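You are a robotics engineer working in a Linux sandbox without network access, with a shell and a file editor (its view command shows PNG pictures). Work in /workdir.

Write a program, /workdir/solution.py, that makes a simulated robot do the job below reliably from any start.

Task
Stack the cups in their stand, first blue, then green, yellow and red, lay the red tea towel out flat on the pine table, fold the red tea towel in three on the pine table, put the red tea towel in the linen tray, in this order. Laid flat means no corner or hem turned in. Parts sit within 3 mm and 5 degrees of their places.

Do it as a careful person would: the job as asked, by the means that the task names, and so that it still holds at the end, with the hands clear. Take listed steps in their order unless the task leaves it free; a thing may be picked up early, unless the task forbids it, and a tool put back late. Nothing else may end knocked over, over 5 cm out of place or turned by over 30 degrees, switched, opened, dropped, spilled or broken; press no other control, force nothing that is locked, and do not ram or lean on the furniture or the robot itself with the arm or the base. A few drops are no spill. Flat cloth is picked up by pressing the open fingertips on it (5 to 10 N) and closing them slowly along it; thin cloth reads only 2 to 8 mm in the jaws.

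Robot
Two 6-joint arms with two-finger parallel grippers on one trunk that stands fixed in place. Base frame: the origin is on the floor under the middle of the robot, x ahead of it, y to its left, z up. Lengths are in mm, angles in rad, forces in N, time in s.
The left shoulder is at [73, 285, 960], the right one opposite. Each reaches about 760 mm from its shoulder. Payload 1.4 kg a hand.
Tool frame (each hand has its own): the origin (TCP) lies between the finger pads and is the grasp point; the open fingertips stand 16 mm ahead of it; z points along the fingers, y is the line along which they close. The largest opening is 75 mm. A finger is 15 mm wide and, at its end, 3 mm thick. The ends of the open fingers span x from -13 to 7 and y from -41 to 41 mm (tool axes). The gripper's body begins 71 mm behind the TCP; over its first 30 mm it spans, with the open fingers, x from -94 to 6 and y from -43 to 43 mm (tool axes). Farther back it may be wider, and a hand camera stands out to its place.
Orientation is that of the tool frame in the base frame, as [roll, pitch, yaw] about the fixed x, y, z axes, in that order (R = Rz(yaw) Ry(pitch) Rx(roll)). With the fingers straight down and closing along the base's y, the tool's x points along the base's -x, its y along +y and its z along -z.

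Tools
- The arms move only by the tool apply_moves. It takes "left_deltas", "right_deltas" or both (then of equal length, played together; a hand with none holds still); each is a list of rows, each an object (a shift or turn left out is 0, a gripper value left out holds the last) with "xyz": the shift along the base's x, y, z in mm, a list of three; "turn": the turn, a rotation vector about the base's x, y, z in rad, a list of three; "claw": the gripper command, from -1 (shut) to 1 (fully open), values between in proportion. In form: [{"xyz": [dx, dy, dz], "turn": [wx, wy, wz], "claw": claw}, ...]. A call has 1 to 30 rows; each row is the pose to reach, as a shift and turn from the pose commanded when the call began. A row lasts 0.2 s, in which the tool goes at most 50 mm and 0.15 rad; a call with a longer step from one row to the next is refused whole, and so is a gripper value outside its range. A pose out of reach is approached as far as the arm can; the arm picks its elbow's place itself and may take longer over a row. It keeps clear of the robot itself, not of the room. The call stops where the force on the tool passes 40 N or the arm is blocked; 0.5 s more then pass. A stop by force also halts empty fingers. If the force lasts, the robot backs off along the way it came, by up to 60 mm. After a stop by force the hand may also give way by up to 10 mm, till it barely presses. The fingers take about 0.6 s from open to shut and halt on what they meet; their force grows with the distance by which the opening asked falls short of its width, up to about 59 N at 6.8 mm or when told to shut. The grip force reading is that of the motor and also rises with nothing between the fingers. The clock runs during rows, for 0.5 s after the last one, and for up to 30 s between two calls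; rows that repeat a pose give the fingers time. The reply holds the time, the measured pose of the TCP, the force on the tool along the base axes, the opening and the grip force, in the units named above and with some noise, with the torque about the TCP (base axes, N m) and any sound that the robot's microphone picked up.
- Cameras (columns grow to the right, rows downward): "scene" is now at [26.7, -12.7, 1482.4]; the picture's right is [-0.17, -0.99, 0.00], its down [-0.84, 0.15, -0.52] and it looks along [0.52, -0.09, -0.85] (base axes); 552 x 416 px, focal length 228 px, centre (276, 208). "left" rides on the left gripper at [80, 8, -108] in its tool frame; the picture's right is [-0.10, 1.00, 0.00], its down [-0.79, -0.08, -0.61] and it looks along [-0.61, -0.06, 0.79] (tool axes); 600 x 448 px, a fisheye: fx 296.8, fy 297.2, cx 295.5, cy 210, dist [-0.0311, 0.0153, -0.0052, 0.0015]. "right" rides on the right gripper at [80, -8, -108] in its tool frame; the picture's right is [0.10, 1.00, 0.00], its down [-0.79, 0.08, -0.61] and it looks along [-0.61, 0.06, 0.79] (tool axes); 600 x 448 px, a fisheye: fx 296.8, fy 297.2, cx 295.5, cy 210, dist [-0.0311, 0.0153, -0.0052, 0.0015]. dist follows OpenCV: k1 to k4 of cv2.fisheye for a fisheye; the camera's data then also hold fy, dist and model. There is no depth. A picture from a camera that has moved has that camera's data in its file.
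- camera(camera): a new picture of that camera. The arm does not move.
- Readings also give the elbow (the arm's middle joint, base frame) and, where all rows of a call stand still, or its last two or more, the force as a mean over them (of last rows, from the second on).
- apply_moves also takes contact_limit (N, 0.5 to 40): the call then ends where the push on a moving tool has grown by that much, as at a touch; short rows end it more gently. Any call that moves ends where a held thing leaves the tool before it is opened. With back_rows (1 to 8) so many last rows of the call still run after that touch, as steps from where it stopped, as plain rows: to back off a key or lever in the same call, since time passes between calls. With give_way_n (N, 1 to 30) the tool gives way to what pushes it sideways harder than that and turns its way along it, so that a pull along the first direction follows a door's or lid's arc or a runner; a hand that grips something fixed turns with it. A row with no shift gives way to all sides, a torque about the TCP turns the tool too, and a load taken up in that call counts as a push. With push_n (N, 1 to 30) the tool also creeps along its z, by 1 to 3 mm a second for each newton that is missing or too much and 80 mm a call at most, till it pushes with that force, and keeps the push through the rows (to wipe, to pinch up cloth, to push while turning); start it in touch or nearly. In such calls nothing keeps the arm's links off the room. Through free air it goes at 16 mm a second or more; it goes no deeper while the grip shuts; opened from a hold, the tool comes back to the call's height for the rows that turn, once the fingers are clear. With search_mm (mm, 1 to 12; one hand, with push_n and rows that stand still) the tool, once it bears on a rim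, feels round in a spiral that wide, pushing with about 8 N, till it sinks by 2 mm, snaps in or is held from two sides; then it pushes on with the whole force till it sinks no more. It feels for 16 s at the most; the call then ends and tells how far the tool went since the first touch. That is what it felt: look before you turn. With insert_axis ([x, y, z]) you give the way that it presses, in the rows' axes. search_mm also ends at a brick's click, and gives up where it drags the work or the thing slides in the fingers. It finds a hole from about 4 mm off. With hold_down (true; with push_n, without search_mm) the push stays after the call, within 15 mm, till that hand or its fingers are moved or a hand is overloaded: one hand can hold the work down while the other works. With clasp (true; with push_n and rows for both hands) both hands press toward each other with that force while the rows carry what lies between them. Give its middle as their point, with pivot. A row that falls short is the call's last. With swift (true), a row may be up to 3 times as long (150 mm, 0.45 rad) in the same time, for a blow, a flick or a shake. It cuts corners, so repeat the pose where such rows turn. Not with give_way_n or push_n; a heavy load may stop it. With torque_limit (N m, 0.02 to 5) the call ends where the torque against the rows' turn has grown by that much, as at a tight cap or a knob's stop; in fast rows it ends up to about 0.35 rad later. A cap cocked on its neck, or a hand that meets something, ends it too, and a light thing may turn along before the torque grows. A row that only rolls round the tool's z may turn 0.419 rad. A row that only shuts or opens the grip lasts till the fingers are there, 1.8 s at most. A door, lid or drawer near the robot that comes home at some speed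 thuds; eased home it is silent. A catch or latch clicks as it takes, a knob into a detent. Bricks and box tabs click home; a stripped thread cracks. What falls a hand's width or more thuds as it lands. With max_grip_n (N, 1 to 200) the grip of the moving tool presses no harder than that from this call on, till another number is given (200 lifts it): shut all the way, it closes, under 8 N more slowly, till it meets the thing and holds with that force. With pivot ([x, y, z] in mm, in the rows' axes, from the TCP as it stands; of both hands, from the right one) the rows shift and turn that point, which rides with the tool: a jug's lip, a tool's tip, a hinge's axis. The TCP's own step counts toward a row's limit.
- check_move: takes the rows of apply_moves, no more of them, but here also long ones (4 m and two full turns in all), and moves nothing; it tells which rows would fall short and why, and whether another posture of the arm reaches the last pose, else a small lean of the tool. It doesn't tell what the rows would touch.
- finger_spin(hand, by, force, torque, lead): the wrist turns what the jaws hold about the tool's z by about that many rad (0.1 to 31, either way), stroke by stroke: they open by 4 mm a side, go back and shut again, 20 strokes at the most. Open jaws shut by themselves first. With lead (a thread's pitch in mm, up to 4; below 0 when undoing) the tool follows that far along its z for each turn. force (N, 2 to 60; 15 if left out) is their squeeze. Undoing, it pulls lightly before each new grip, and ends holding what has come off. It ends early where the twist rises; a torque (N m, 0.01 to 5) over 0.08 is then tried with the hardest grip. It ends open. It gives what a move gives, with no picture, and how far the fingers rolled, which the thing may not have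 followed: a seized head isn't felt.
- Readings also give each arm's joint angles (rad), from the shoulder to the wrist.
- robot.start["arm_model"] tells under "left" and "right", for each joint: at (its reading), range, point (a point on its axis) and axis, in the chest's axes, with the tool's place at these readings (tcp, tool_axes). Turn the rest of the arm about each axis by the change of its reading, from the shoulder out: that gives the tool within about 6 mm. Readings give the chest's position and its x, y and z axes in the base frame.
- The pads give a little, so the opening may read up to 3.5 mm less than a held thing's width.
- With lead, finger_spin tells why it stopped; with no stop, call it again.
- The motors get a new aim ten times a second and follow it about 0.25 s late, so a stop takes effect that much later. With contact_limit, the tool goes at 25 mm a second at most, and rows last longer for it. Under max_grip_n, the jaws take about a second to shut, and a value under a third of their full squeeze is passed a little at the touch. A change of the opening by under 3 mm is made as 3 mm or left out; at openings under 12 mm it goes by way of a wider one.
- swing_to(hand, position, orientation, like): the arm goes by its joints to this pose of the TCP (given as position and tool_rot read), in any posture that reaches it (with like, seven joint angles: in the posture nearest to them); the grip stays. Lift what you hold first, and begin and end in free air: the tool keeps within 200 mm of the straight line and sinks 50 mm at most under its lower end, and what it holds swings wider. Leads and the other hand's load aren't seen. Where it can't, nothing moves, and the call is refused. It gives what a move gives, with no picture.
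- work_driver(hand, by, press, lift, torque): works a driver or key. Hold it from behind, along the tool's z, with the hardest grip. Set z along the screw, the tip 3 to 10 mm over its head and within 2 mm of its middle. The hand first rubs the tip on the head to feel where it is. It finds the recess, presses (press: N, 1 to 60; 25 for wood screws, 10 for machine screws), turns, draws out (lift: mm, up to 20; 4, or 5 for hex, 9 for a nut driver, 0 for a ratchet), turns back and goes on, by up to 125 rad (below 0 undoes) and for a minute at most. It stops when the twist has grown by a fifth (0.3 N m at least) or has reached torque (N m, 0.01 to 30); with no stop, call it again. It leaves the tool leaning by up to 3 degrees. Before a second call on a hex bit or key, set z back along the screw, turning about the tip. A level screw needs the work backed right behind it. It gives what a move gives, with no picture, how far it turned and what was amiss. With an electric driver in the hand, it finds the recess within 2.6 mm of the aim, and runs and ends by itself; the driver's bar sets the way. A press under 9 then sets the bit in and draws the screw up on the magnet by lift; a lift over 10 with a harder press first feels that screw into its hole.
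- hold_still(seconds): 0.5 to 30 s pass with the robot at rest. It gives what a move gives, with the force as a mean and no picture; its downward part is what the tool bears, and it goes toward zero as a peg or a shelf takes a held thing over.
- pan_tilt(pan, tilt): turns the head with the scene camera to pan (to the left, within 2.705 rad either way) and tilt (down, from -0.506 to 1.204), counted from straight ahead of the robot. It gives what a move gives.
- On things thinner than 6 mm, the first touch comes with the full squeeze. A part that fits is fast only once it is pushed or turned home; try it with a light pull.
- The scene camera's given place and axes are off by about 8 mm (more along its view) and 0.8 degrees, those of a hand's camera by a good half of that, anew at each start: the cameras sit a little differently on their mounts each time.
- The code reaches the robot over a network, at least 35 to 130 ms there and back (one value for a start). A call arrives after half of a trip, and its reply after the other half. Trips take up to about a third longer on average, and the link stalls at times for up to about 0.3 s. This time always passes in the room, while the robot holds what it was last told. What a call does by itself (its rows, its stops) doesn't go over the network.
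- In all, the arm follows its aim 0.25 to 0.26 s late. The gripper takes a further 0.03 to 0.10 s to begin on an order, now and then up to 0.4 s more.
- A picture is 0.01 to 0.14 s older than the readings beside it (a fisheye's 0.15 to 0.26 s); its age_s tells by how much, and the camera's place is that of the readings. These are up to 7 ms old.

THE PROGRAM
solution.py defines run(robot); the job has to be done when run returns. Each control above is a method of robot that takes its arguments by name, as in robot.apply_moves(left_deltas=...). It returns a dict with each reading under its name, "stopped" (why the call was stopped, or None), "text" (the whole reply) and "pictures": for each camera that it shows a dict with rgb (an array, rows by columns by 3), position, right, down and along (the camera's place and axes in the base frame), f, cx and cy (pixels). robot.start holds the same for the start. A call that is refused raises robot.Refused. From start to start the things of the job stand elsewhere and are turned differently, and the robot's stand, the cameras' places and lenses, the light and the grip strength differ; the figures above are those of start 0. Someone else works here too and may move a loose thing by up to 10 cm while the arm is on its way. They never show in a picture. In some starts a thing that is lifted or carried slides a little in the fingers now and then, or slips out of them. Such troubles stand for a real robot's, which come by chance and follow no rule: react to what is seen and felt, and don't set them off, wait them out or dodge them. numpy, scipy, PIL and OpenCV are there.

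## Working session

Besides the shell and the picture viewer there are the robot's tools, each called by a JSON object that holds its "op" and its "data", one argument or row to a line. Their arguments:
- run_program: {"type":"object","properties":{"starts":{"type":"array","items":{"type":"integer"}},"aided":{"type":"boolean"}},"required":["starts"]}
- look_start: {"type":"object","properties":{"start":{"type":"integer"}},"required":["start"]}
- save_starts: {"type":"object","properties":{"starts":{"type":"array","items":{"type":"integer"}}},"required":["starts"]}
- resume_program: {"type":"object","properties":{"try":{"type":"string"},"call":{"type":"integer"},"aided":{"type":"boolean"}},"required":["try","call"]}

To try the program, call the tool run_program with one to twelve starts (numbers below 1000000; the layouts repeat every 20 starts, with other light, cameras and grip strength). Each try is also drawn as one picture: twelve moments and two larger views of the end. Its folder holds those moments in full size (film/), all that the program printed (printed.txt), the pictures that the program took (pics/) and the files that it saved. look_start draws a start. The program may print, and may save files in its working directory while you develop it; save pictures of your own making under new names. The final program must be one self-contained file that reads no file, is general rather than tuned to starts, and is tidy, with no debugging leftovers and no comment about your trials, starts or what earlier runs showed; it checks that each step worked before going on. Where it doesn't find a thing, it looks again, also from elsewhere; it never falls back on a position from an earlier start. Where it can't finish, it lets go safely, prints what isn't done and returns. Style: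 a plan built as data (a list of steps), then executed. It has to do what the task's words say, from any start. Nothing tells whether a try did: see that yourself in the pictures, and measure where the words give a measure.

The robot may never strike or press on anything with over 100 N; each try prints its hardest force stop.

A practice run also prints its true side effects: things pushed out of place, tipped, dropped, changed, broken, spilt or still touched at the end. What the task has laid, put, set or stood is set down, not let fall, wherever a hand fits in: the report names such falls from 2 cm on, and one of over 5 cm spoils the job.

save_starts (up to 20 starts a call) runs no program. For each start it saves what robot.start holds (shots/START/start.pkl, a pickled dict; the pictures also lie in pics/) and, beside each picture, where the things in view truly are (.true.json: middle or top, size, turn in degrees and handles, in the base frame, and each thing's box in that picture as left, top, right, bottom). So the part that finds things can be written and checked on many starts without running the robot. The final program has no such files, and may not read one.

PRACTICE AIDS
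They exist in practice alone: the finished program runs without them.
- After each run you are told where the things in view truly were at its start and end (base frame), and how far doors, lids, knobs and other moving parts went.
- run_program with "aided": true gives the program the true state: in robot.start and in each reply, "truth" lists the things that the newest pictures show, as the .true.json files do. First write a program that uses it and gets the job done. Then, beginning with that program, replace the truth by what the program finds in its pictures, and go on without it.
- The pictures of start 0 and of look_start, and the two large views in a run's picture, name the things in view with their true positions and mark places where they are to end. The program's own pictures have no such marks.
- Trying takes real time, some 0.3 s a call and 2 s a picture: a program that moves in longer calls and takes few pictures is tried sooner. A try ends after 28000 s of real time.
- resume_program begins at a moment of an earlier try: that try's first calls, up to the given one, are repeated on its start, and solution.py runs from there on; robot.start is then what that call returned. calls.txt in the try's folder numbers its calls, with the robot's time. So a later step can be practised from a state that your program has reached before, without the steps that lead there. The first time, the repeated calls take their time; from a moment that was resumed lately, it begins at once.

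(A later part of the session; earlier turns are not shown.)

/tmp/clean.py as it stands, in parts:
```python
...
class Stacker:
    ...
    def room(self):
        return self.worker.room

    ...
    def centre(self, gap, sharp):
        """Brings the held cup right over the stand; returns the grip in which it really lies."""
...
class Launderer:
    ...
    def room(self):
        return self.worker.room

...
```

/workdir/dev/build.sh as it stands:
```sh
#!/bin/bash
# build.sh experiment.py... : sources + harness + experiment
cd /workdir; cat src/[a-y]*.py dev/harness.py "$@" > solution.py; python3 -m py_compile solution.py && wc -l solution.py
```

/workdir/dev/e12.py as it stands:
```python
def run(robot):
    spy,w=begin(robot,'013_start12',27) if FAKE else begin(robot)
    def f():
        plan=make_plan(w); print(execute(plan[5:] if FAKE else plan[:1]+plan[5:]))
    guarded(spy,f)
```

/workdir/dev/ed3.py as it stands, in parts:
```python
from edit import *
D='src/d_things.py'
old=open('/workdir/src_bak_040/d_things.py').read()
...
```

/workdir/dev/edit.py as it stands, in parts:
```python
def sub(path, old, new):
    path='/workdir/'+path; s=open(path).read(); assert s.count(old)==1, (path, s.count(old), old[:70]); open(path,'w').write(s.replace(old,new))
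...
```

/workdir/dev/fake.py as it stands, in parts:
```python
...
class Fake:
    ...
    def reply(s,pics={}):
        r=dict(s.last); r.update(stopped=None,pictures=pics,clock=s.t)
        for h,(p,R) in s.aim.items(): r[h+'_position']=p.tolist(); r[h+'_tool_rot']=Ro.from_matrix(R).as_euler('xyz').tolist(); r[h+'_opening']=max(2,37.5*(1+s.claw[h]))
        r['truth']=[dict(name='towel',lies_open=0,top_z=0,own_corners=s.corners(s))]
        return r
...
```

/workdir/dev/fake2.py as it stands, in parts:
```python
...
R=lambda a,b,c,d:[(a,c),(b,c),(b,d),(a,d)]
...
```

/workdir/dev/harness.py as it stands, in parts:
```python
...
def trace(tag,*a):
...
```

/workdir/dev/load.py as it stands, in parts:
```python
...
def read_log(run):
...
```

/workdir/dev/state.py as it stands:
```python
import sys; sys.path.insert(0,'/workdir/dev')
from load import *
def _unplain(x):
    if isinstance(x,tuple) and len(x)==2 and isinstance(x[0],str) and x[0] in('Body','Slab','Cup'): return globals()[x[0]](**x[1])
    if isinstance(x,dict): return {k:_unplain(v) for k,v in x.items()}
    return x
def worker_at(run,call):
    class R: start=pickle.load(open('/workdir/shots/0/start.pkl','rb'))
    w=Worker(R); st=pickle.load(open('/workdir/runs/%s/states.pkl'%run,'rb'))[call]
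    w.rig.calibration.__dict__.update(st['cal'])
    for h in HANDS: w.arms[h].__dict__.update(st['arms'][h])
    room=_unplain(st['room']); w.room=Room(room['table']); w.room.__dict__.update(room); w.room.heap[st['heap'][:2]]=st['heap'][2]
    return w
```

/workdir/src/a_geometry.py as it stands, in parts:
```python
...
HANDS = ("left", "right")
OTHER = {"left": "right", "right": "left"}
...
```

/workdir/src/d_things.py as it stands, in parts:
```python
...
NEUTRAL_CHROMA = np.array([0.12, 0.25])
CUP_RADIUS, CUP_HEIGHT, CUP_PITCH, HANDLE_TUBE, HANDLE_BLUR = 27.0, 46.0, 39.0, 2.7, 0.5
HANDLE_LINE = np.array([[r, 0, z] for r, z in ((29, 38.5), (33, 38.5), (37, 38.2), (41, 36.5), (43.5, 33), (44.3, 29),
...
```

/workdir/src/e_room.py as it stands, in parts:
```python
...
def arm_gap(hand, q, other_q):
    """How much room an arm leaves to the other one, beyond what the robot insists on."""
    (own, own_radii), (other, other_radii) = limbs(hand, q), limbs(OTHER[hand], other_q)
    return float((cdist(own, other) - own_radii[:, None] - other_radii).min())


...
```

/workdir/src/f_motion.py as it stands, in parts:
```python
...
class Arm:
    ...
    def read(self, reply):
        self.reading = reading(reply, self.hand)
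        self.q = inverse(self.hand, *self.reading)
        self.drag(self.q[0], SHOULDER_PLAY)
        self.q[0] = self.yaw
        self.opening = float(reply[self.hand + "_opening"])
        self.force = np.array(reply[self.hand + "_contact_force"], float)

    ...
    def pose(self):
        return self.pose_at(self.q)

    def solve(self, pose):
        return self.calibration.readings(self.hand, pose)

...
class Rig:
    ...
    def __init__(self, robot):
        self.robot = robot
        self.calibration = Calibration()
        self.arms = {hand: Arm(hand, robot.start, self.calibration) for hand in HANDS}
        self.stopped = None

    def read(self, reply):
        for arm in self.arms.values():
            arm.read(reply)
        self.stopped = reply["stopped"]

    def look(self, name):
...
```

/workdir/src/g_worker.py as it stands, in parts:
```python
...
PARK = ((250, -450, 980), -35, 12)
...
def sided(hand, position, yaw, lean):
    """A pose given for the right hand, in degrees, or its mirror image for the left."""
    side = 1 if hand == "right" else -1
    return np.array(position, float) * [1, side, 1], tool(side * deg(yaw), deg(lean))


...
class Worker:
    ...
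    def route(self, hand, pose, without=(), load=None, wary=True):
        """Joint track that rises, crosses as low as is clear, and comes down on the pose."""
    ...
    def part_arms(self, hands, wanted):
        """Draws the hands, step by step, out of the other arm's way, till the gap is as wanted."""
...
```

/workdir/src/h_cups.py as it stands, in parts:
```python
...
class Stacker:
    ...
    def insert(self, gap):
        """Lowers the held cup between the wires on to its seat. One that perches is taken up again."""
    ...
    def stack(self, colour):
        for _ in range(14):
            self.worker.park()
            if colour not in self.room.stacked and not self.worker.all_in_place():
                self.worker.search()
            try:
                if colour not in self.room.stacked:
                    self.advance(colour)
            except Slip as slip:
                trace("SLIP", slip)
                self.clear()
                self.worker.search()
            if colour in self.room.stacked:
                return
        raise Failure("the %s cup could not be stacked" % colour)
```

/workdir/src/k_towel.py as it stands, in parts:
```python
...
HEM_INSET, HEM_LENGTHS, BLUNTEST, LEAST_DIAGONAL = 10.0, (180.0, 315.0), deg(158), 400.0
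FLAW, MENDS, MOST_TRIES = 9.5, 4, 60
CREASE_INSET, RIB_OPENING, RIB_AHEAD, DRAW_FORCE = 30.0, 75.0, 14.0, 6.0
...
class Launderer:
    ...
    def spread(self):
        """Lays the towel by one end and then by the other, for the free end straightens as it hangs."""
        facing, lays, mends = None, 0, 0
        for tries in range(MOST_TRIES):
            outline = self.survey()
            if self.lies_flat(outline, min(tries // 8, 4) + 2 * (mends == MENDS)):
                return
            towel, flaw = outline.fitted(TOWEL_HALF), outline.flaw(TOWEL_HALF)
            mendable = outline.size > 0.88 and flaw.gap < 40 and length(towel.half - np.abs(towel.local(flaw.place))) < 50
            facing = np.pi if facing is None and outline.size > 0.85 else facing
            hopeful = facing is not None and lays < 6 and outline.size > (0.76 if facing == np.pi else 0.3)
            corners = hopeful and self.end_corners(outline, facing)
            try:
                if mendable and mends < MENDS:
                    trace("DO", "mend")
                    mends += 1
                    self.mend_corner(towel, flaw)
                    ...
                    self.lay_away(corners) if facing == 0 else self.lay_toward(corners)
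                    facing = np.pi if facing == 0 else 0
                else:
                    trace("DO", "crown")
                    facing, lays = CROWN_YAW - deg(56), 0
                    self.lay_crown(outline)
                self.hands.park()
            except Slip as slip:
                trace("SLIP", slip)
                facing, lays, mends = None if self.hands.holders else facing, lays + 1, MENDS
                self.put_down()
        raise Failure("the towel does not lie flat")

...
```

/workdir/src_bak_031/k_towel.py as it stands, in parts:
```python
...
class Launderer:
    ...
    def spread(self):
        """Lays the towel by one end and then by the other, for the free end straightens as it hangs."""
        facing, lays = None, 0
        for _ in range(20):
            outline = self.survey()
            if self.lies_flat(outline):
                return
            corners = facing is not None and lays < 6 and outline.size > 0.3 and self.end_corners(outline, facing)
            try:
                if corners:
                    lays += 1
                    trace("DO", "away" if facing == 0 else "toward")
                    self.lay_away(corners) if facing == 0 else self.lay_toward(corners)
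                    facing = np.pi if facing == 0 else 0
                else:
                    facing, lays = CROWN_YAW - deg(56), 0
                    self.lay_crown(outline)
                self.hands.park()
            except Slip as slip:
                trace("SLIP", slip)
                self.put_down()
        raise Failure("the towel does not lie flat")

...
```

```bash
cd /workdir; cat > /tmp/ed.py <<'E'
import sys; sys.path.insert(0,'/workdir/dev')
from edit import *
sub('src/d_things.py','= 27.0, 46.0, 39.0, 2.7, 0.5','= 27.0, 46.0, 39.0, 2.7, 1.2')
sub('src/h_cups.py','for _ in range(14):','for _ in range(20):')
sub('src/h_cups.py','''                trace("SLIP", slip)
''','''                trace("SLIP", slip)
                print("Trying again:", slip)
''')
s=open('/workdir/src/k_towel.py').read().replace('''                trace("SLIP", slip)
''','''                trace("SLIP", slip)
                print("Trying again:", slip)
''')
open('/workdir/src/k_towel.py','w').write(s)
sub('src/f_motion.py','''        self.stopped = None

''','''        self.stopped, self.clock = None, 0.0

''')
sub('src/f_motion.py','''        self.stopped = reply["stopped"]
''','''        self.stopped, self.clock = reply["stopped"], float(reply["clock"])
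''')
sub('src/k_towel.py','FLAW, MENDS, MOST_TRIES = 9.5, 4, 60','FLAW, MENDS, MOST_TRIES, PATIENCE = 9.5, 4, 60, 3600.0')
sub('src/k_towel.py','''                return
            towel, flaw =''','''                return
            if self.rig.clock > PATIENCE:
                break
            towel, flaw =''')
E
python3 /tmp/ed.py; cat > /tmp/t.py <<'E'
import sys; sys.path.insert(0,'/workdir/dev')
from state import *
for call,hands in ((359,['left']),(377,HANDS),(264,['right'])):
    w=worker_at('042_start152',call); LOUD[0]=True
    def move(hand,pose,**k):
        a=w.arms[hand]; print('   ',hand,(pose[0]-a.pose[0]).round()); a.q=a.goal=a.solve(pose)
    w.rig.move=move; t=time.time(); w.part_arms(hands,25.0); print(time.time()-t)
    for h in hands:
        tr=w.route(h,sided(h,*PARK)); print(h,[round(arm_gap(h,q,w.arms[OTHER[h]].q)) for q in tr])
E
python3 /tmp/t.py; cat dev/e14.py; cat dev/strip.py; cat dev/fake2.py | head -30
```

```text
part left -43.30824560832987 26
    left [-18.  18.   0.]
part left -18.793998903410852 26
    left [-18.  18.   0.]
part left 5.911726007509472 26
    left [-18.  18.   0.]
0.09906411170959473
left [31, 31, 46, 73, 106, 135, 168, 203, 238, 273, 308, 341, 372, 402, 407, 405, 405, 405]
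part left -80.90985412127142 26
    left [ 0. 25.  0.]
part right -57.15078782821477 26
    right [  0. -25.   0.]
part left -32.76720775650665 26
    left [ 0. 25.  0.]
part right -7.940825575880268 26
    right [  0. -25.   0.]
part left 16.644236511775304 26
    left [ 0. 25.  0.]
0.12627315521240234
left [41, 41, 70, 103, 139, 177, 216, 254, 291, 326, 359, 390, 413, 412, 409, 409, 409]
right [41, 41, 80, 115, 149, 181, 211, 239, 265, 287, 305, 320, 333, 341, 342, 342, 342]
part right -51.46804386570042 26
    right [-18. -18.   0.]
part right -28.221407404036952 26
    right [-18. -18.   0.]
part right -4.497676214997298 26
    right [-18. -18.   0.]
part right 19.342537694769774 26
    right [-18. -18.   0.]
0.10627245903015137
right [43, 43, 62, 91, 126, 163, 201, 239, 276, 310, 343, 376, 406, 430, 430, 427, 427, 427]
def run(robot):
    spy,w=begin(robot); spy.limit=1500
    def f():
        plan=make_plan(w); undone=execute(plan); print('undone',undone)
        if len(undone)>3 and w.room and w.room.stand and w.room.tray: print('undone',execute(plan[5:]))
    guarded(spy,f)
"""src/*.py without the traces -> the given file; reports names that are never used."""
import glob,re,sys,ast,collections
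text=''.join(open(f).read() for f in sorted(glob.glob('/workdir/src/[a-y]*.py')))
out=[l for l in text.split('\n') if not re.match(r'\s*(for [^:]*: )?trace\(',l)]
text='\n'.join(out).replace('except Slip as slip','except Slip')
assert 'trace(' not in text.replace('trace_border(','')
tree=ast.parse(text)
loads=collections.Counter()
for n in ast.walk(tree):
    if isinstance(n,ast.Name) and isinstance(n.ctx,ast.Load): loads[n.id]+=1
    if isinstance(n,ast.Attribute) and isinstance(n.ctx,ast.Load): loads[n.attr]+=1
    if isinstance(n,ast.keyword): loads[n.arg]+=1
for n in ast.walk(tree):
    if isinstance(n,(ast.FunctionDef,ast.ClassDef)) and not loads[n.name] and not n.name.startswith('__') and n.name!='run': print('unused def',n.name,n.lineno)
    if isinstance(n,ast.Attribute) and isinstance(n.ctx,ast.Store) and not loads[n.attr]: print('unused attr',n.attr,n.lineno)
    if isinstance(n,(ast.Import,ast.ImportFrom)):
        for a in n.names:
            if not loads[(a.asname or a.name)]: print('unused import',a.name)
    if isinstance(n,ast.FunctionDef):
        used={m.id for m in ast.walk(n) if isinstance(m,ast.Name) and isinstance(m.ctx,ast.Load)}
        for m in ast.walk(n):
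            if isinstance(m,ast.Name) and isinstance(m.ctx,ast.Store) and m.id not in used and m.id!='_': print('unused local',m.id,m.lineno)
        for a in n.args.args:
            if a.arg not in used and a.arg not in('self','_'): print('unused arg',a.arg,n.name)
for n in tree.body:
    if isinstance(n,ast.Assign):
        for m in ast.walk(n):
            if isinstance(m,ast.Name) and isinstance(m.ctx,ast.Store) and not loads[m.id] and m.id!='_': print('unused const',m.id,m.lineno)
import builtins
defined=set(dir(builtins))|{m.id for m in ast.walk(tree) if isinstance(m,ast.Name) and isinstance(m.ctx,ast.Store)}|{m.name for m in ast.walk(tree) if isinstance(m,(ast.FunctionDef,ast.ClassDef,ast.ExceptHandler))}|{m.arg for m in ast.walk(tree) if isinstance(m,ast.arg)}|{(a.asname or a.name) for m in ast.walk(tree) if isinstance(m,(ast.Import,ast.ImportFrom)) for a in m.names}
for m in ast.walk(tree):
    if isinstance(m,ast.Name) and m.id not in defined: print('UNDEFINED',m.id,m.lineno)
for i,l in enumerate(text.split('\n')):
    if len(l)>135: print('long',i+1,len(l))
open(sys.argv[1],'w').write(text); print(len(out),'lines')
# fake2.py dx dy [standX standY (from the table's centre)] : towel chain on perfect arms with made-up outlines
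import sys; sys.path.insert(0,'/workdir/dev')
from fake import *
import cv2,time
dx,dy=float(sys.argv[1]),float(sys.argv[2])
def poly(pts,area):
    o=S.Outline.__new__(S.Outline); o.grid=area.grid(2.0); m=np.zeros(o.grid.shape[:2],np.uint8)
    idx=(area.local(np.c_[pts,np.zeros(len(pts))])+area.half)/2; cv2.fillPoly(m,[np.round(idx[:,::-1]).astype(np.int32)],1)
    o.mask=m>0; o.size=m.sum()*4/135000; o.points=o.grid[o.mask]; o.border=o.trace_border(); return o
R=lambda a,b,c,d:[(a,c),(b,c),(b,d),(a,d)]
def seq(L):
    n=L.near; f=max(190,470-n); c=min(205,425-n)
    return [R(150,290,-60,100),[(160,30),(260,70),(380,-40),(260,-60)],[(80,-100),(200,-30),(300,150),(200,120)],[(c,-125),(c+178,116),(c+107,312),(c-165,325)],R(20,590-n,-150,150),[(15,-146),(457,-146),(457,110),(420,146),(15,146)],[(15,-110),(50,-146),(457,-146),(457,146),(15,146)],R(12,462,-150,150),R(12,462,-150,150),R(f-150,f,-150,150),R(f-150,f,-150,150),R(62,362,290-L.middle+L.room.table.centre[1],440-L.middle+L.room.table.centre[1])]
cur=[None,0]
def outline(L,view,area):
    cur[0]=np.array(seq(L)[cur[1]],float)+[L.near,L.middle]; cur[1]+=1
    return poly(cur[0],area)
S.Launderer.outline=outline; S.Launderer.sharpen=lambda L,h,c,d:setattr(c,"angle",2.3) or True; S.Worker.follow_stock=lambda *a:None
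_st=S.Pincher.stretch
S.Pincher.stretch=lambda s,most:_st(s,470 if most>400 else 205)
old=S.Launderer.__init__
def init(L,w):
    old(L,w); r=w.room; d=np.array([dx,dy]); r.table.centre+=d; r.tray.centre+=d; r.board.centre+=d; r.stand.position[:2]+=d
    if len(sys.argv)>3: r.stand.position[:2]=r.table.centre+[float(sys.argv[3]),float(sys.argv[4])]
    r.cups={c:S.Cup(r.stand.position+[0,0,6+39*k],S.rot_z(np.pi+0.3)) for k,c in enumerate(S.CUP_CHROMA)}
S.Launderer.__init__=init
t=time.time(); S.run(Fake('013_start12',27,lambda s:[[0,0,0]]*4)); print('cpu',time.time()-t)
print(''.join(l[:130].rstrip()+'\n' for l in open('trace.txt') if any(k in l for k in ("TROUBLE","DONE","Error",'SLIP','FAIL','PINCH','DO ','wiped'))),open('trace.txt').read().splitlines()[-1][:20])
```

```bash
cd /workdir; sed -i "s/text='\\\\n'.join(out).replace('except Slip as slip','except Slip')/text='\\\\n'.join(out)/" dev/strip.py; grep -n "join(out)" dev/strip.py; python3 - <<'E'
s=open('/workdir/dev/fake2.py').read()
s=s.replace("440-L.middle+L.room.table.centre[1])]","440-L.middle+L.room.table.centre[1])]+[R(a,b,290-L.middle+L.room.table.centre[1],440-L.middle+L.room.table.centre[1]) for a,b in ((90,362),(58,362))]")
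open('/workdir/dev/fake2.py','w').write(s)
import sys; sys.path.insert(0,'/workdir/dev')
from load import *
log=read_log('042_start152'); print({e[0]:'clock' in e[2] for e in log if e})
E
python3 dev/strip.py /tmp/clean.py; dev/build.sh dev/e12.py; cd /tmp && python3 /workdir/dev/fake2.py 0 0 | tail -22
```

```text
5:text='\n'.join(out)
{'start': True, 'pan_tilt': True, 'apply_moves': True, 'camera': False, 'swing_to': True}
long 1930 139
2833 lines
2973 solution.py
52 45s PINCH right 46.0 9.0 False roll 48 lean 6 elbow 1.11 2.0
64 72s PINCH left 46.0 9.0 False roll -101 lean 9 elbow 1.38 2.0
76 97s DO toward
85 111s PINCH left 46.0 9.0 True roll 7 lean 21 elbow 1.06 2.0
85 111s PINCH right 46.0 9.0 True roll 61 lean 1 elbow 1.29 2.0
94 133s DO away
103 146s PINCH left 46.0 9.0 True roll -26 lean 24 elbow 1.04 2.0
103 146s PINCH right 46.0 9.0 True roll 20 lean 28 elbow 1.06 2.0
116 175s DO mend
124 188s wiped [-39.1 -39.   -0. ] pos [558.2  72.  732. ] err [-20.2   9.  -20.7] rot [ 1.9  4.4 -0.2] F [1.3 1.  1.2] open 14.0
133 201s wiped [38.3 38.3  0. ] pos [630.3 142.9 725.3] err [-22.7   5.4 -27.5] rot [ 1.2  5.4 -0.3] F [1.3 1.  1.2] open 14.0
136 208s DO mend
144 221s wiped [39. 39. -0.] pos [312.6 -63.3 745.9] err [-0.2 -1.3 -5.6] rot [-0.5  0.1 -0. ] F [ 1.4 -1.2  1.4] open 14.0
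153 234s wiped [-38.3 -38.3   0. ] pos [ 239.8 -137.1  749.5] err [ 1.4 -0.7 -2. ] rot [-0.1 -0.6  0.2] F [ 1.4 -1.2  1.4] open 14
156 240s DONE lay the towel out flat
167 257s PINCH left 46.0 9.0 False roll -111 lean 3 elbow 2.03 2.0
167 257s PINCH right 46.0 9.0 False roll -56 lean 3 elbow 1.78 2.0
178 277s DONE fold the towel in three
188 290s PINCH left 75.0 14.0 False roll -32 lean 1 elbow 1.48 2.0
211 330s wiped [-32.    2.4   0. ] pos [296.1 299.2 754.2] err [-0.6 -0.  -3.3] rot [-0.  -0.3 -0. ] F [1.3 1.  1.2] open 75.0
214 335s DONE put the towel in the tray
 214 335s END MB 143 
```

```bash
cd /workdir; sed -i 's/spy.limit=1500/spy.limit=1900/' dev/e14.py; dev/build.sh dev/e14.py; cp -r src src_bak_048
```

```text
2974 solution.py
```

{"op": "run_program", "data": {
  "starts": [181,182,184,185,186,187,188,190,152,193,199,197],
  "aided": true
}}

```text
start 181: the program ran to its end; ended at 1379 s after 629 calls; force stops 0; side effects: none; picture: runs/048_start181/film.png
truly, at the start (base frame, mm): wire cup stand middle [584.0, -292.0, 815.0], turned -85.0 degrees; stacking cup middle [560.0, -541.0, 763.0], turned 75.0 degrees; stacking cup middle [360.0, -438.0, 771.0], turned -97.0 degrees; stacking cup middle [348.0, -219.0, 763.0], turned -78.0 degrees; stacking cup middle [417.0, -575.0, 771.0], turned -61.0 degrees; red tea towel middle [453.0, -111.0, 760.0], its own corners [[510.0, -26.0, 741.0], [383.0, -110.0, 742.0], [388.0, -172.0, 771.0], [549.0, -113.0, 743.0]], 19% lying open; pine table top [514.0, -120.0, 740.0], turned -90.0 degrees; linen tray top [480.0, 245.0, 746.0], turned -90.0 degrees; draining board middle [399.0, -489.0, 744.0], turned -97.0 degrees; linen tray middle [480.0, 245.0, 757.0], turned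 -90.0 degrees
truly, at the end (base frame, mm): wire cup stand middle [583.0, -291.0, 815.0], turned -86.0 degrees; stacking cup middle [573.0, -291.0, 769.0], turned -175.0 degrees; stacking cup middle [573.0, -292.0, 808.0], turned -175.0 degrees; stacking cup middle [572.0, -293.0, 847.0], turned -175.0 degrees; stacking cup middle [572.0, -293.0, 886.0], turned -176.0 degrees; red tea towel middle [634.0, -44.0, 748.0], its own corners [[605.0, -225.0, 741.0], [506.0, 100.0, 746.0], [724.0, 161.0, 742.0], [624.0, -181.0, 747.0]], 53% lying open; pine table top [514.0, -120.0, 740.0], turned -90.0 degrees; linen tray top [480.0, 245.0, 746.0], turned -90.0 degrees; door lever middle [189.0, 672.0, 1021.0], turned to -0.0 degrees (shut 0.0, open 40.0); draining board middle [399.0, -489.0, 744.0], turned -97.0 degrees; linen tray middle [480.0, 245.0, 757.0], turned -90.0 degrees; door middle [-100.0, 672.0, 999.0], turned to 0.0 degrees (shut 0.0, open 100.0)
truly, parts that move: door lever turns from 0 (shut) to 40 (open) degrees: -0 at the start, -0 to -0 on the way, -0 at the end; door turns from 0 (shut) to 100 (open) degrees: 0 at the start, 0 to 0 on the way, 0 at the end
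Trying again: the blue cup is not where it was
Trying again: the towel is not where it was
Trying again: the left hand has no room to pinch
Trying again: the right hand cannot reach [ 632. -111.  955.]
Trying again: the towel is not where it was
Could not lay the towel out flat: -1.0281502174729948 is not a number from -1 to 1
undone ['lay the towel out flat', 'fold the towel in three', 'put the towel in the tray']

start 182: the program ran to its end; ended at 980 s after 498 calls; force stops 0; side effects: none; picture: runs/048_start182/film.png
truly, at the start (base frame, mm): wire cup stand middle [507.0, -183.0, 815.0], turned 107.0 degrees; stacking cup middle [319.0, -455.0, 771.0], turned 127.0 degrees; stacking cup middle [600.0, -392.0, 763.0], turned -85.0 degrees; stacking cup middle [423.0, -471.0, 771.0], turned 23.0 degrees; stacking cup middle [335.0, -236.0, 763.0], turned 112.0 degrees; red tea towel middle [495.0, -53.0, 759.0], its own corners [[491.0, 53.0, 741.0], [442.0, -93.0, 742.0], [469.0, -147.0, 761.0], [581.0, -10.0, 741.0]], 19% lying open; linen tray top [480.0, 345.0, 746.0], turned -90.0 degrees; draining board middle [385.0, -407.0, 744.0], turned -94.0 degrees
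truly, at the end (base frame, mm): wire cup stand middle [511.0, -182.0, 815.0], turned 106.0 degrees; stacking cup middle [502.0, -184.0, 769.0], turned -165.0 degrees; stacking cup middle [502.0, -184.0, 808.0], turned -165.0 degrees; stacking cup middle [503.0, -184.0, 847.0], turned -165.0 degrees; stacking cup middle [504.0, -186.0, 886.0], turned -159.0 degrees; red tea towel middle [487.0, 345.0, 753.0], its own corners [[635.0, 286.0, 749.0], [512.0, 338.0, 747.0], [348.0, 419.0, 759.0], [358.0, 271.0, 767.0]], 33% lying open; pine table top [514.0, -20.0, 740.0], turned -90.0 degrees; linen tray top [480.0, 345.0, 746.0], turned -90.0 degrees; draining board middle [385.0, -407.0, 744.0], turned -94.0 degrees; linen tray middle [480.0, 345.0, 757.0], turned -90.0 degrees
truly, parts that move: door lever turns from 0 (shut) to 40 (open) degrees: -0 at the start, -0 to -0 on the way, -0 at the end
Trying again: the right hand was stopped on its way
Trying again: the towel is not where it was
undone []

start 184: the program ran to its end; ended at 1901 s after 894 calls; force stops 0; side effects: none; picture: runs/048_start184/film.png
truly, at the start (base frame, mm): wire cup stand middle [653.0, -339.0, 815.0], turned 175.0 degrees; stacking cup middle [337.0, -196.0, 763.0], turned 143.0 degrees; stacking cup middle [446.0, -375.0, 771.0], turned 102.0 degrees; stacking cup middle [488.0, -266.0, 766.0], turned 36.0 degrees; stacking cup middle [353.0, -466.0, 771.0], turned -88.0 degrees; red tea towel middle [476.0, -12.0, 760.0], its own corners [[496.0, 87.0, 741.0], [420.0, -32.0, 741.0], [436.0, -105.0, 757.0], [564.0, 36.0, 741.0]], 20% lying open; pine table top [515.0, -20.0, 740.0], turned -90.0 degrees; linen tray top [480.0, 345.0, 746.0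], turned -90.0 degrees; draining board middle [388.0, -377.0, 744.0], turned -91.0 degrees; linen tray middle [480.0, 345.0, 757.0], turned -90.0 degrees
truly, at the end (base frame, mm): wire cup stand middle [653.0, -339.0, 815.0], turned 175.0 degrees; stacking cup middle [643.0, -338.0, 769.0], turned 175.0 degrees; stacking cup middle [644.0, -338.0, 808.0], turned 175.0 degrees; stacking cup middle [644.0, -338.0, 847.0], turned 176.0 degrees; stacking cup middle [644.0, -339.0, 886.0], turned 174.0 degrees; red tea towel middle [507.0, 13.0, 742.0], its own corners [[721.0, -113.0, 744.0], [303.0, -116.0, 741.0], [292.0, 155.0, 748.0], [703.0, 133.0, 741.0]], 95% lying open; pine table top [515.0, -20.0, 740.0], turned -90.0 degrees; linen tray top [480.0, 345.0, 746.0], turned -90.0 degrees; linen tray middle [480.0, 345.0, 757.0], turned -90.0 degrees; draining board middle [388.0, -377.0, 744.0], turned -91.0 degrees
truly, parts that move: door lever turns from 0 (shut) to 40 (open) degrees: -0 at the start, -0 to -0 on the way, -0 at the end
Trying again: the right hand was stopped on its way
Trying again: the blue cup is not where it was
Trying again: no two opposite corners were found
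Trying again: no two opposite corners were found
Trying again: the left hand has no room to wipe
Trying again: the towel slipped
TIME LIMIT

start 185: the program ran to its end; ended at 1900 s after 830 calls; force stops 2, the hardest at 40 N; side effects: tea towel is still touched; picture: runs/048_start185/film.png
truly, at the start (base frame, mm): wire cup stand middle [583.0, -280.0, 815.0], turned -155.0 degrees; stacking cup middle [470.0, -340.0, 763.0], turned 113.0 degrees; stacking cup middle [521.0, -453.0, 763.0], turned 26.0 degrees; stacking cup middle [347.0, -243.0, 771.0], turned -148.0 degrees; stacking cup middle [355.0, -410.0, 771.0], turned 168.0 degrees; red tea towel middle [482.0, -101.0, 759.0], its own corners [[526.0, -7.0, 745.0], [411.0, -110.0, 742.0], [418.0, -186.0, 750.0], [580.0, -92.0, 741.0]], 24% lying open; linen tray top [430.0, 295.0, 746.0], turned -90.0 degrees; draining board middle [358.0, -326.0, 744.0], turned -98.0 degrees; linen tray middle [430.0, 295.0, 757.0], turned -90.0 degrees
truly, at the end (base frame, mm): wire cup stand middle [583.0, -280.0, 815.0], turned -154.0 degrees; stacking cup middle [575.0, -283.0, 769.0], turned -157.0 degrees; stacking cup middle [576.0, -283.0, 808.0], turned -153.0 degrees; stacking cup middle [574.0, -283.0, 847.0], turned -153.0 degrees; stacking cup middle [573.0, -282.0, 886.0], turned -154.0 degrees; red tea towel middle [520.0, 80.0, 762.0], its own corners [[480.0, 84.0, 741.0], [501.0, 27.0, 758.0], [362.0, -17.0, 745.0], [397.0, 135.0, 749.0]], 28% lying open; pine table top [464.0, -70.0, 740.0], turned -90.0 degrees; linen tray top [430.0, 295.0, 746.0], turned -90.0 degrees; linen tray middle [430.0, 295.0, 757.0], turned -90.0 degrees; draining board middle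 [358.0, -326.0, 744.0], turned -98.0 degrees
truly, parts that move: door lever turns from 0 (shut) to 40 (open) degrees: -0 at the start, -0 to -0 on the way, -0 at the end
Trying again: the left hand has no room to pinch
Trying again: the towel slipped
Trying again: the left hand has no room to pinch
TIME LIMIT

start 186: the program ran to its end; ended at 1900 s after 819 calls; force stops 1, the hardest at 40 N; side effects: none; picture: runs/048_start186/film.png
truly, at the start (base frame, mm): wire cup stand middle [649.0, -268.0, 815.0], turned 66.0 degrees; stacking cup middle [502.0, -448.0, 769.0], turned -170.0 degrees; stacking cup middle [476.0, -196.0, 763.0], turned -94.0 degrees; stacking cup middle [365.0, -250.0, 763.0], turned 12.0 degrees; stacking cup middle [327.0, -461.0, 771.0], turned -47.0 degrees; red tea towel middle [455.0, 44.0, 759.0], its own corners [[442.0, 134.0, 741.0], [408.0, -15.0, 741.0], [466.0, -57.0, 771.0], [538.0, 122.0, 741.0]], 23% lying open; pine table top [514.0, -20.0, 740.0], turned -90.0 degrees; linen tray top [480.0, 345.0, 746.0], turned -90.0 degrees; draining board middle [394.0, -392.0, 744.0], turned -84.0 degrees; linen tray middle [480.0, 345.0, 757.0], turned -90.0 degrees
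truly, at the end (base frame, mm): wire cup stand middle [648.0, -268.0, 815.0], turned 67.0 degrees; stacking cup middle [640.0, -265.0, 769.0], turned 157.0 degrees; stacking cup middle [640.0, -265.0, 808.0], turned 156.0 degrees; stacking cup middle [639.0, -263.0, 886.0], turned 156.0 degrees; red tea towel middle [521.0, 2.0, 743.0], its own corners [[727.0, 159.0, 750.0], [288.0, 124.0, 741.0], [325.0, -169.0, 741.0], [714.0, -105.0, 741.0]], 96% lying open; pine table top [514.0, -20.0, 740.0], turned -90.0 degrees; linen tray top [480.0, 345.0, 746.0], turned -90.0 degrees; linen tray middle [480.0, 345.0, 757.0], turned -90.0 degrees; draining board middle [394.0, -392.0, 744.0], turned -84.0 degrees
truly, parts that move: door lever turns from 0 (shut) to 40 (open) degrees: -0 at the start, -0 to -0 on the way, -0 at the end
Trying again: the towel slipped
Trying again: the right hand has no room to wipe
Trying again: the left hand cannot reach [630. 157. 957.]
Trying again: the right hand cannot reach [631. -51. 955.]
TIME LIMIT

start 187: the program ran to its end; ended at 1859 s after 959 calls; force stops 0; side effects: none; picture: runs/048_start187/film.png
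truly, at the start (base frame, mm): wire cup stand middle [619.0, -316.0, 815.0], turned -160.0 degrees; stacking cup middle [458.0, -422.0, 766.0], turned -70.0 degrees; stacking cup middle [285.0, -241.0, 771.0], turned -52.0 degrees; stacking cup middle [344.0, -433.0, 769.0], turned 43.0 degrees; stacking cup middle [559.0, -122.0, 763.0], turned 108.0 degrees; red tea towel middle [441.0, -3.0, 759.0], its own corners [[476.0, 97.0, 741.0], [379.0, -28.0, 742.0], [389.0, -88.0, 752.0], [526.0, 7.0, 742.0]], 18% lying open; pine table top [465.0, 30.0, 740.0], turned -90.0 degrees; linen tray top [430.0, 395.0, 746.0], turned -90.0 degrees; draining board middle [345.0, -325.0, 744.0], turned -90.0 degrees; linen tray middle [430.0, 395.0, 757.0], turned -90.0 degrees
truly, at the end (base frame, mm): wire cup stand middle [618.0, -317.0, 815.0], turned -159.0 degrees; stacking cup middle [609.0, -321.0, 769.0], turned -159.0 degrees; stacking cup middle [609.0, -322.0, 808.0], turned -158.0 degrees; stacking cup middle [607.0, -322.0, 847.0], turned -159.0 degrees; stacking cup middle [608.0, -321.0, 886.0], turned -159.0 degrees; red tea towel middle [432.0, 389.0, 752.0], its own corners [[313.0, 477.0, 756.0], [293.0, 332.0, 765.0], [566.0, 328.0, 755.0], [573.0, 407.0, 758.0]], 33% lying open; pine table top [465.0, 30.0, 740.0], turned -90.0 degrees; linen tray top [430.0, 395.0, 746.0], turned -90.0 degrees; draining board middle [345.0, -325.0, 744.0], turned -90.0 degrees; linen tray middle [430.0, 395.0, 757.0], turned -90.0 degrees
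truly, parts that move: door lever turns from 0 (shut) to 40 (open) degrees: -0 at the start, -0 to -0 on the way, -0 at the end
Trying again: the red cup has slipped in the fingers
Trying again: the red cup is not where it was
Trying again: the red cup is not where it was
Trying again: the red cup is not where it was
Trying again: the red cup is not where it was
Trying again: the fingers do not catch the towel
Trying again: the towel is not where it was
Trying again: the towel slipped
Trying again: the towel is not where it was
Trying again: the towel slipped
undone []

start 188: the program ran to its end; ended at 849 s after 407 calls; force stops 0; side effects: none; picture: runs/048_start188/film.png
truly, at the start (base frame, mm): wire cup stand middle [548.0, -327.0, 815.0], turned 0.0 degrees; stacking cup middle [508.0, -497.0, 771.0], turned 162.0 degrees; stacking cup middle [362.0, -233.0, 763.0], turned 93.0 degrees; stacking cup middle [406.0, -426.0, 771.0], turned 160.0 degrees; stacking cup middle [392.0, -532.0, 771.0], turned 76.0 degrees; red tea towel middle [476.0, -110.0, 760.0], its own corners [[513.0, -18.0, 741.0], [416.0, -124.0, 741.0], [418.0, -183.0, 761.0], [569.0, -102.0, 742.0]], 19% lying open; linen tray top [480.0, 245.0, 746.0], turned -90.0 degrees; draining board middle [467.0, -494.0, 744.0], turned -100.0 degrees; linen tray middle [480.0, 245.0, 757.0], turned -90.0 degrees
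truly, at the end (base frame, mm): wire cup stand middle [548.0, -328.0, 815.0], turned 0.0 degrees; stacking cup middle [539.0, -328.0, 769.0], turned 179.0 degrees; stacking cup middle [539.0, -328.0, 808.0], turned -179.0 degrees; stacking cup middle [538.0, -328.0, 847.0], turned -179.0 degrees; stacking cup middle [538.0, -329.0, 886.0], turned -180.0 degrees; red tea towel middle [488.0, 238.0, 753.0], its own corners [[634.0, 164.0, 767.0], [621.0, 301.0, 747.0], [424.0, 326.0, 754.0], [344.0, 170.0, 760.0]], 32% lying open; pine table top [514.0, -120.0, 740.0], turned -90.0 degrees; linen tray top [480.0, 248.0, 746.0], turned -89.0 degrees; draining board middle [467.0, -494.0, 744.0], turned -100.0 degrees; linen tray middle [480.0, 248.0, 757.0], turned -89.0 degrees; door middle [-100.0, 672.0, 999.0], turned to 0.0 degrees (shut 0.0, open 100.0)
truly, parts that move: door lever turns from 0 (shut) to 40 (open) degrees: -0 at the start, -0 to -0 on the way, -0 at the end; door turns from 0 (shut) to 100 (open) degrees: 0 at the start, 0 to 0 on the way, 0 at the end
Trying again: the left hand has no room to wipe
undone []

start 190: the program ran to its end; ended at 1858 s after 823 calls; force stops 0; side effects: none; picture: runs/048_start190/film.png
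truly, at the start (base frame, mm): wire cup stand middle [608.0, -219.0, 815.0], turned -148.0 degrees; stacking cup middle [590.0, -329.0, 763.0], turned -1.0 degrees; stacking cup middle [262.0, -282.0, 771.0], turned -129.0 degrees; stacking cup middle [493.0, -161.0, 763.0], turned 162.0 degrees; stacking cup middle [258.0, -383.0, 771.0], turned -170.0 degrees; red tea towel middle [467.0, 40.0, 758.0], its own corners [[482.0, 140.0, 741.0], [410.0, 10.0, 741.0], [428.0, -46.0, 759.0], [552.0, 83.0, 742.0]], 18% lying open; pine table top [465.0, 30.0, 740.0], turned -90.0 degrees; linen tray top [430.0, 395.0, 746.0], turned -90.0 degrees; draining board middle [336.0, -333.0, 744.0], turned -88.0 degrees; linen tray middle [430.0, 395.0, 757.0], turned -90.0 degrees
truly, at the end (base frame, mm): wire cup stand middle [608.0, -219.0, 815.0], turned -148.0 degrees; stacking cup middle [601.0, -224.0, 769.0], turned -146.0 degrees; stacking cup middle [601.0, -224.0, 808.0], turned -147.0 degrees; stacking cup middle [601.0, -224.0, 847.0], turned -147.0 degrees; stacking cup middle [601.0, -225.0, 886.0], turned -146.0 degrees; red tea towel middle [438.0, 403.0, 751.0], its own corners [[597.0, 480.0, 747.0], [550.0, 345.0, 779.0], [283.0, 344.0, 765.0], [301.0, 465.0, 753.0]], 35% lying open; pine table top [465.0, 30.0, 740.0], turned -90.0 degrees; linen tray top [430.0, 395.0, 746.0], turned -90.0 degrees; draining board middle [336.0, -333.0, 744.0], turned -88.0 degrees; linen tray middle [430.0, 395.0, 757.0], turned -90.0 degrees
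truly, parts that move: door lever turns from 0 (shut) to 40 (open) degrees: -0 at the start, -0 to -0 on the way, -0 at the end
Could not put the towel in the tray: the towel does not lie folded in the tray
Could not put the towel in the tray: the towel does not lie folded in the tray
undone []

start 152: the program ran to its end; ended at 884 s after 444 calls; force stops 0; side effects: none; picture: runs/048_start152/film.png
truly, at the start (base frame, mm): wire cup stand middle [591.0, -405.0, 815.0], turned -130.0 degrees; stacking cup middle [394.0, -458.0, 771.0], turned 178.0 degrees; stacking cup middle [433.0, -557.0, 763.0], turned -59.0 degrees; stacking cup middle [471.0, -247.0, 763.0], turned -6.0 degrees; stacking cup middle [268.0, -424.0, 771.0], turned -37.0 degrees; red tea towel middle [498.0, -63.0, 760.0], its own corners [[489.0, 31.0, 746.0], [443.0, -110.0, 742.0], [501.0, -166.0, 755.0], [566.0, -4.0, 741.0]], 22% lying open; pine table top [464.0, -70.0, 740.0], turned -90.0 degrees; linen tray top [430.0, 295.0, 746.0], turned -90.0 degrees; draining board middle [344.0, -425.0, 744.0], turned -90.0 degrees; linen tray middle [430.0, 295.0, 757.0], turned -90.0 degrees
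truly, at the end (base frame, mm): wire cup stand middle [592.0, -405.0, 815.0], turned -130.0 degrees; stacking cup middle [585.0, -399.0, 769.0], turned 140.0 degrees; stacking cup middle [586.0, -399.0, 808.0], turned 139.0 degrees; stacking cup middle [586.0, -399.0, 847.0], turned 139.0 degrees; stacking cup middle [587.0, -399.0, 886.0], turned 140.0 degrees; red tea towel middle [426.0, 282.0, 751.0], its own corners [[568.0, 221.0, 767.0], [578.0, 342.0, 752.0], [284.0, 360.0, 747.0], [286.0, 221.0, 747.0]], 34% lying open; pine table top [464.0, -70.0, 740.0], turned -90.0 degrees; linen tray top [430.0, 295.0, 746.0], turned -90.0 degrees; draining board middle [344.0, -424.0, 744.0], turned -90.0 degrees; linen tray middle [430.0, 295.0, 757.0], turned -90.0 degrees
truly, parts that move: door lever turns from 0 (shut) to 40 (open) degrees: -0 at the start, -0 to -0 on the way, -0 at the end
Trying again: the right hand was stopped on its way
undone []

start 193: the program ran to its end; ended at 1901 s after 796 calls; force stops 0; side effects: none; picture: runs/048_start193/film.png
truly, at the start (base frame, mm): wire cup stand middle [613.0, -238.0, 815.0], turned 66.0 degrees; stacking cup middle [478.0, -339.0, 771.0], turned -104.0 degrees; stacking cup middle [368.0, -303.0, 771.0], turned 18.0 degrees; stacking cup middle [442.0, -195.0, 763.0], turned 138.0 degrees; stacking cup middle [388.0, -487.0, 767.0], turned -165.0 degrees; red tea towel middle [517.0, 10.0, 759.0], its own corners [[528.0, 118.0, 741.0], [457.0, -12.0, 742.0], [483.0, -83.0, 755.0], [610.0, 30.0, 741.0]], 20% lying open; linen tray top [530.0, 345.0, 746.0], turned -90.0 degrees; draining board middle [445.0, -375.0, 744.0], turned -90.0 degrees
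truly, at the end (base frame, mm): wire cup stand middle [615.0, -238.0, 815.0], turned 66.0 degrees; stacking cup middle [605.0, -236.0, 769.0], turned 167.0 degrees; stacking cup middle [606.0, -233.0, 808.0], turned 156.0 degrees; stacking cup middle [606.0, -233.0, 847.0], turned 156.0 degrees; stacking cup middle [606.0, -233.0, 886.0], turned 156.0 degrees; red tea towel middle [547.0, 35.0, 753.0], its own corners [[573.0, 222.0, 756.0], [540.0, 117.0, 754.0], [489.0, -16.0, 743.0], [467.0, 66.0, 749.0]], 28% lying open; pine table top [564.0, -20.0, 740.0], turned -90.0 degrees; linen tray top [530.0, 345.0, 746.0], turned -90.0 degrees; draining board middle [445.0, -375.0, 744.0], turned -90.0 degrees; linen tray middle [530.0, 345.0, 757.0], turned -90.0 degrees; door middle [-50.0, 772.0, 999.0], turned to 0.0 degrees (shut 0.0, open 100.0)
truly, parts that move: door lever turns from 0 (shut) to 40 (open) degrees: -0 at the start, -0 to -0 on the way, -0 at the end; door turns from 0 (shut) to 100 (open) degrees: 0 at the start, 0 to 0 on the way, 0 at the end
Trying again: the left hand has no room to wipe
Trying again: the left hand has no room to wipe
Trying again: the left hand has no room to wipe
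Trying again: no two opposite corners were found
Trying again: the right hand cannot reach [678. -19. 955.]
TIME LIMIT

start 199: the program ran to its end; ended at 1376 s after 635 calls; force stops 0; side effects: none; picture: runs/048_start199/film.png
truly, at the start (base frame, mm): wire cup stand middle [723.0, -147.0, 815.0], turned -68.0 degrees; stacking cup middle [439.0, -391.0, 766.0], turned -61.0 degrees; stacking cup middle [372.0, -240.0, 771.0], turned -7.0 degrees; stacking cup middle [465.0, -195.0, 771.0], turned 91.0 degrees; stacking cup middle [333.0, -349.0, 767.0], turned 117.0 degrees; red tea towel middle [563.0, -15.0, 760.0], its own corners [[623.0, 65.0, 741.0], [501.0, -11.0, 741.0], [490.0, -76.0, 756.0], [671.0, -4.0, 741.0]], 23% lying open; pine table top [565.0, 30.0, 740.0], turned -90.0 degrees; linen tray top [530.0, 395.0, 746.0], turned -90.0 degrees; draining board middle [440.0, -273.0, 744.0], turned -91.0 degrees; linen tray middle [530.0, 395.0, 757.0], turned -90.0 degrees
truly, at the end (base frame, mm): wire cup stand middle [723.0, -148.0, 815.0], turned -67.0 degrees; stacking cup middle [715.0, -152.0, 769.0], turned -158.0 degrees; stacking cup middle [715.0, -153.0, 808.0], turned -157.0 degrees; stacking cup middle [714.0, -153.0, 847.0], turned -157.0 degrees; stacking cup middle [715.0, -153.0, 886.0], turned -155.0 degrees; red tea towel middle [534.0, 397.0, 752.0], its own corners [[420.0, 474.0, 747.0], [394.0, 327.0, 761.0], [674.0, 345.0, 759.0], [682.0, 464.0, 759.0]], 34% lying open; pine table top [565.0, 30.0, 740.0], turned -90.0 degrees; linen tray top [530.0, 395.0, 746.0], turned -90.0 degrees; draining board middle [440.0, -273.0, 744.0], turned -91.0 degrees; linen tray middle [530.0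, 395.0, 757.0], turned -90.0 degrees
truly, parts that move: door lever turns from 0 (shut) to 40 (open) degrees: -0 at the start, -0 to -0 on the way, -0 at the end
Trying again: the right hand has no room to pinch
Trying again: the right hand has no room to wipe
undone []

start 197: the program ran to its end; ended at 1902 s after 824 calls; force stops 0; side effects: tea towel is still touched; picture: runs/048_start197/film.png
truly, at the start (base frame, mm): wire cup stand middle [572.0, -366.0, 815.0], turned 50.0 degrees; stacking cup middle [357.0, -244.0, 763.0], turned -12.0 degrees; stacking cup middle [496.0, -586.0, 767.0], turned -140.0 degrees; stacking cup middle [445.0, -342.0, 763.0], turned 159.0 degrees; stacking cup middle [295.0, -563.0, 769.0], turned 34.0 degrees; red tea towel middle [518.0, -160.0, 757.0], its own corners [[542.0, -67.0, 741.0], [457.0, -188.0, 741.0], [475.0, -255.0, 762.0], [599.0, -106.0, 741.0]], 21% lying open; linen tray top [480.0, 245.0, 746.0], turned -90.0 degrees; draining board middle [395.0, -475.0, 744.0], turned -90.0 degrees; linen tray middle [480.0, 245.0, 757.0], turned -90.0 degrees
truly, at the end (base frame, mm): wire cup stand middle [572.0, -367.0, 815.0], turned 49.0 degrees; stacking cup middle [565.0, -362.0, 769.0], turned 139.0 degrees; stacking cup middle [564.0, -362.0, 808.0], turned 138.0 degrees; stacking cup middle [566.0, -361.0, 847.0], turned 138.0 degrees; stacking cup middle [566.0, -362.0, 886.0], turned 138.0 degrees; red tea towel middle [559.0, 29.0, 802.0], its own corners [[601.0, 112.0, 741.0], [396.0, -76.0, 766.0], [488.0, 6.0, 755.0], [627.0, 90.0, 909.0]], 31% lying open; pine table top [514.0, -120.0, 740.0], turned -90.0 degrees; linen tray top [480.0, 253.0, 746.0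], turned -88.0 degrees; linen tray middle [480.0, 253.0, 757.0], turned -88.0 degrees; draining board middle [395.0, -475.0, 744.0], turned -90.0 degrees
truly, parts that move: door lever turns from 0 (shut) to 40 (open) degrees: -0 at the start, -0 to -0 on the way, -0 at the end; door turns from 0 (shut) to 100 (open) degrees: 0 at the start, 0 to 0 on the way, 0 at the end
Trying again: the left hand has no room to wipe
Trying again: the towel slipped
Trying again: the towel slipped
Could not fold the towel in three: the towel is not folded in three
Trying again: the towel is not where it was
Trying again: the towel slipped
TIME LIMIT
```

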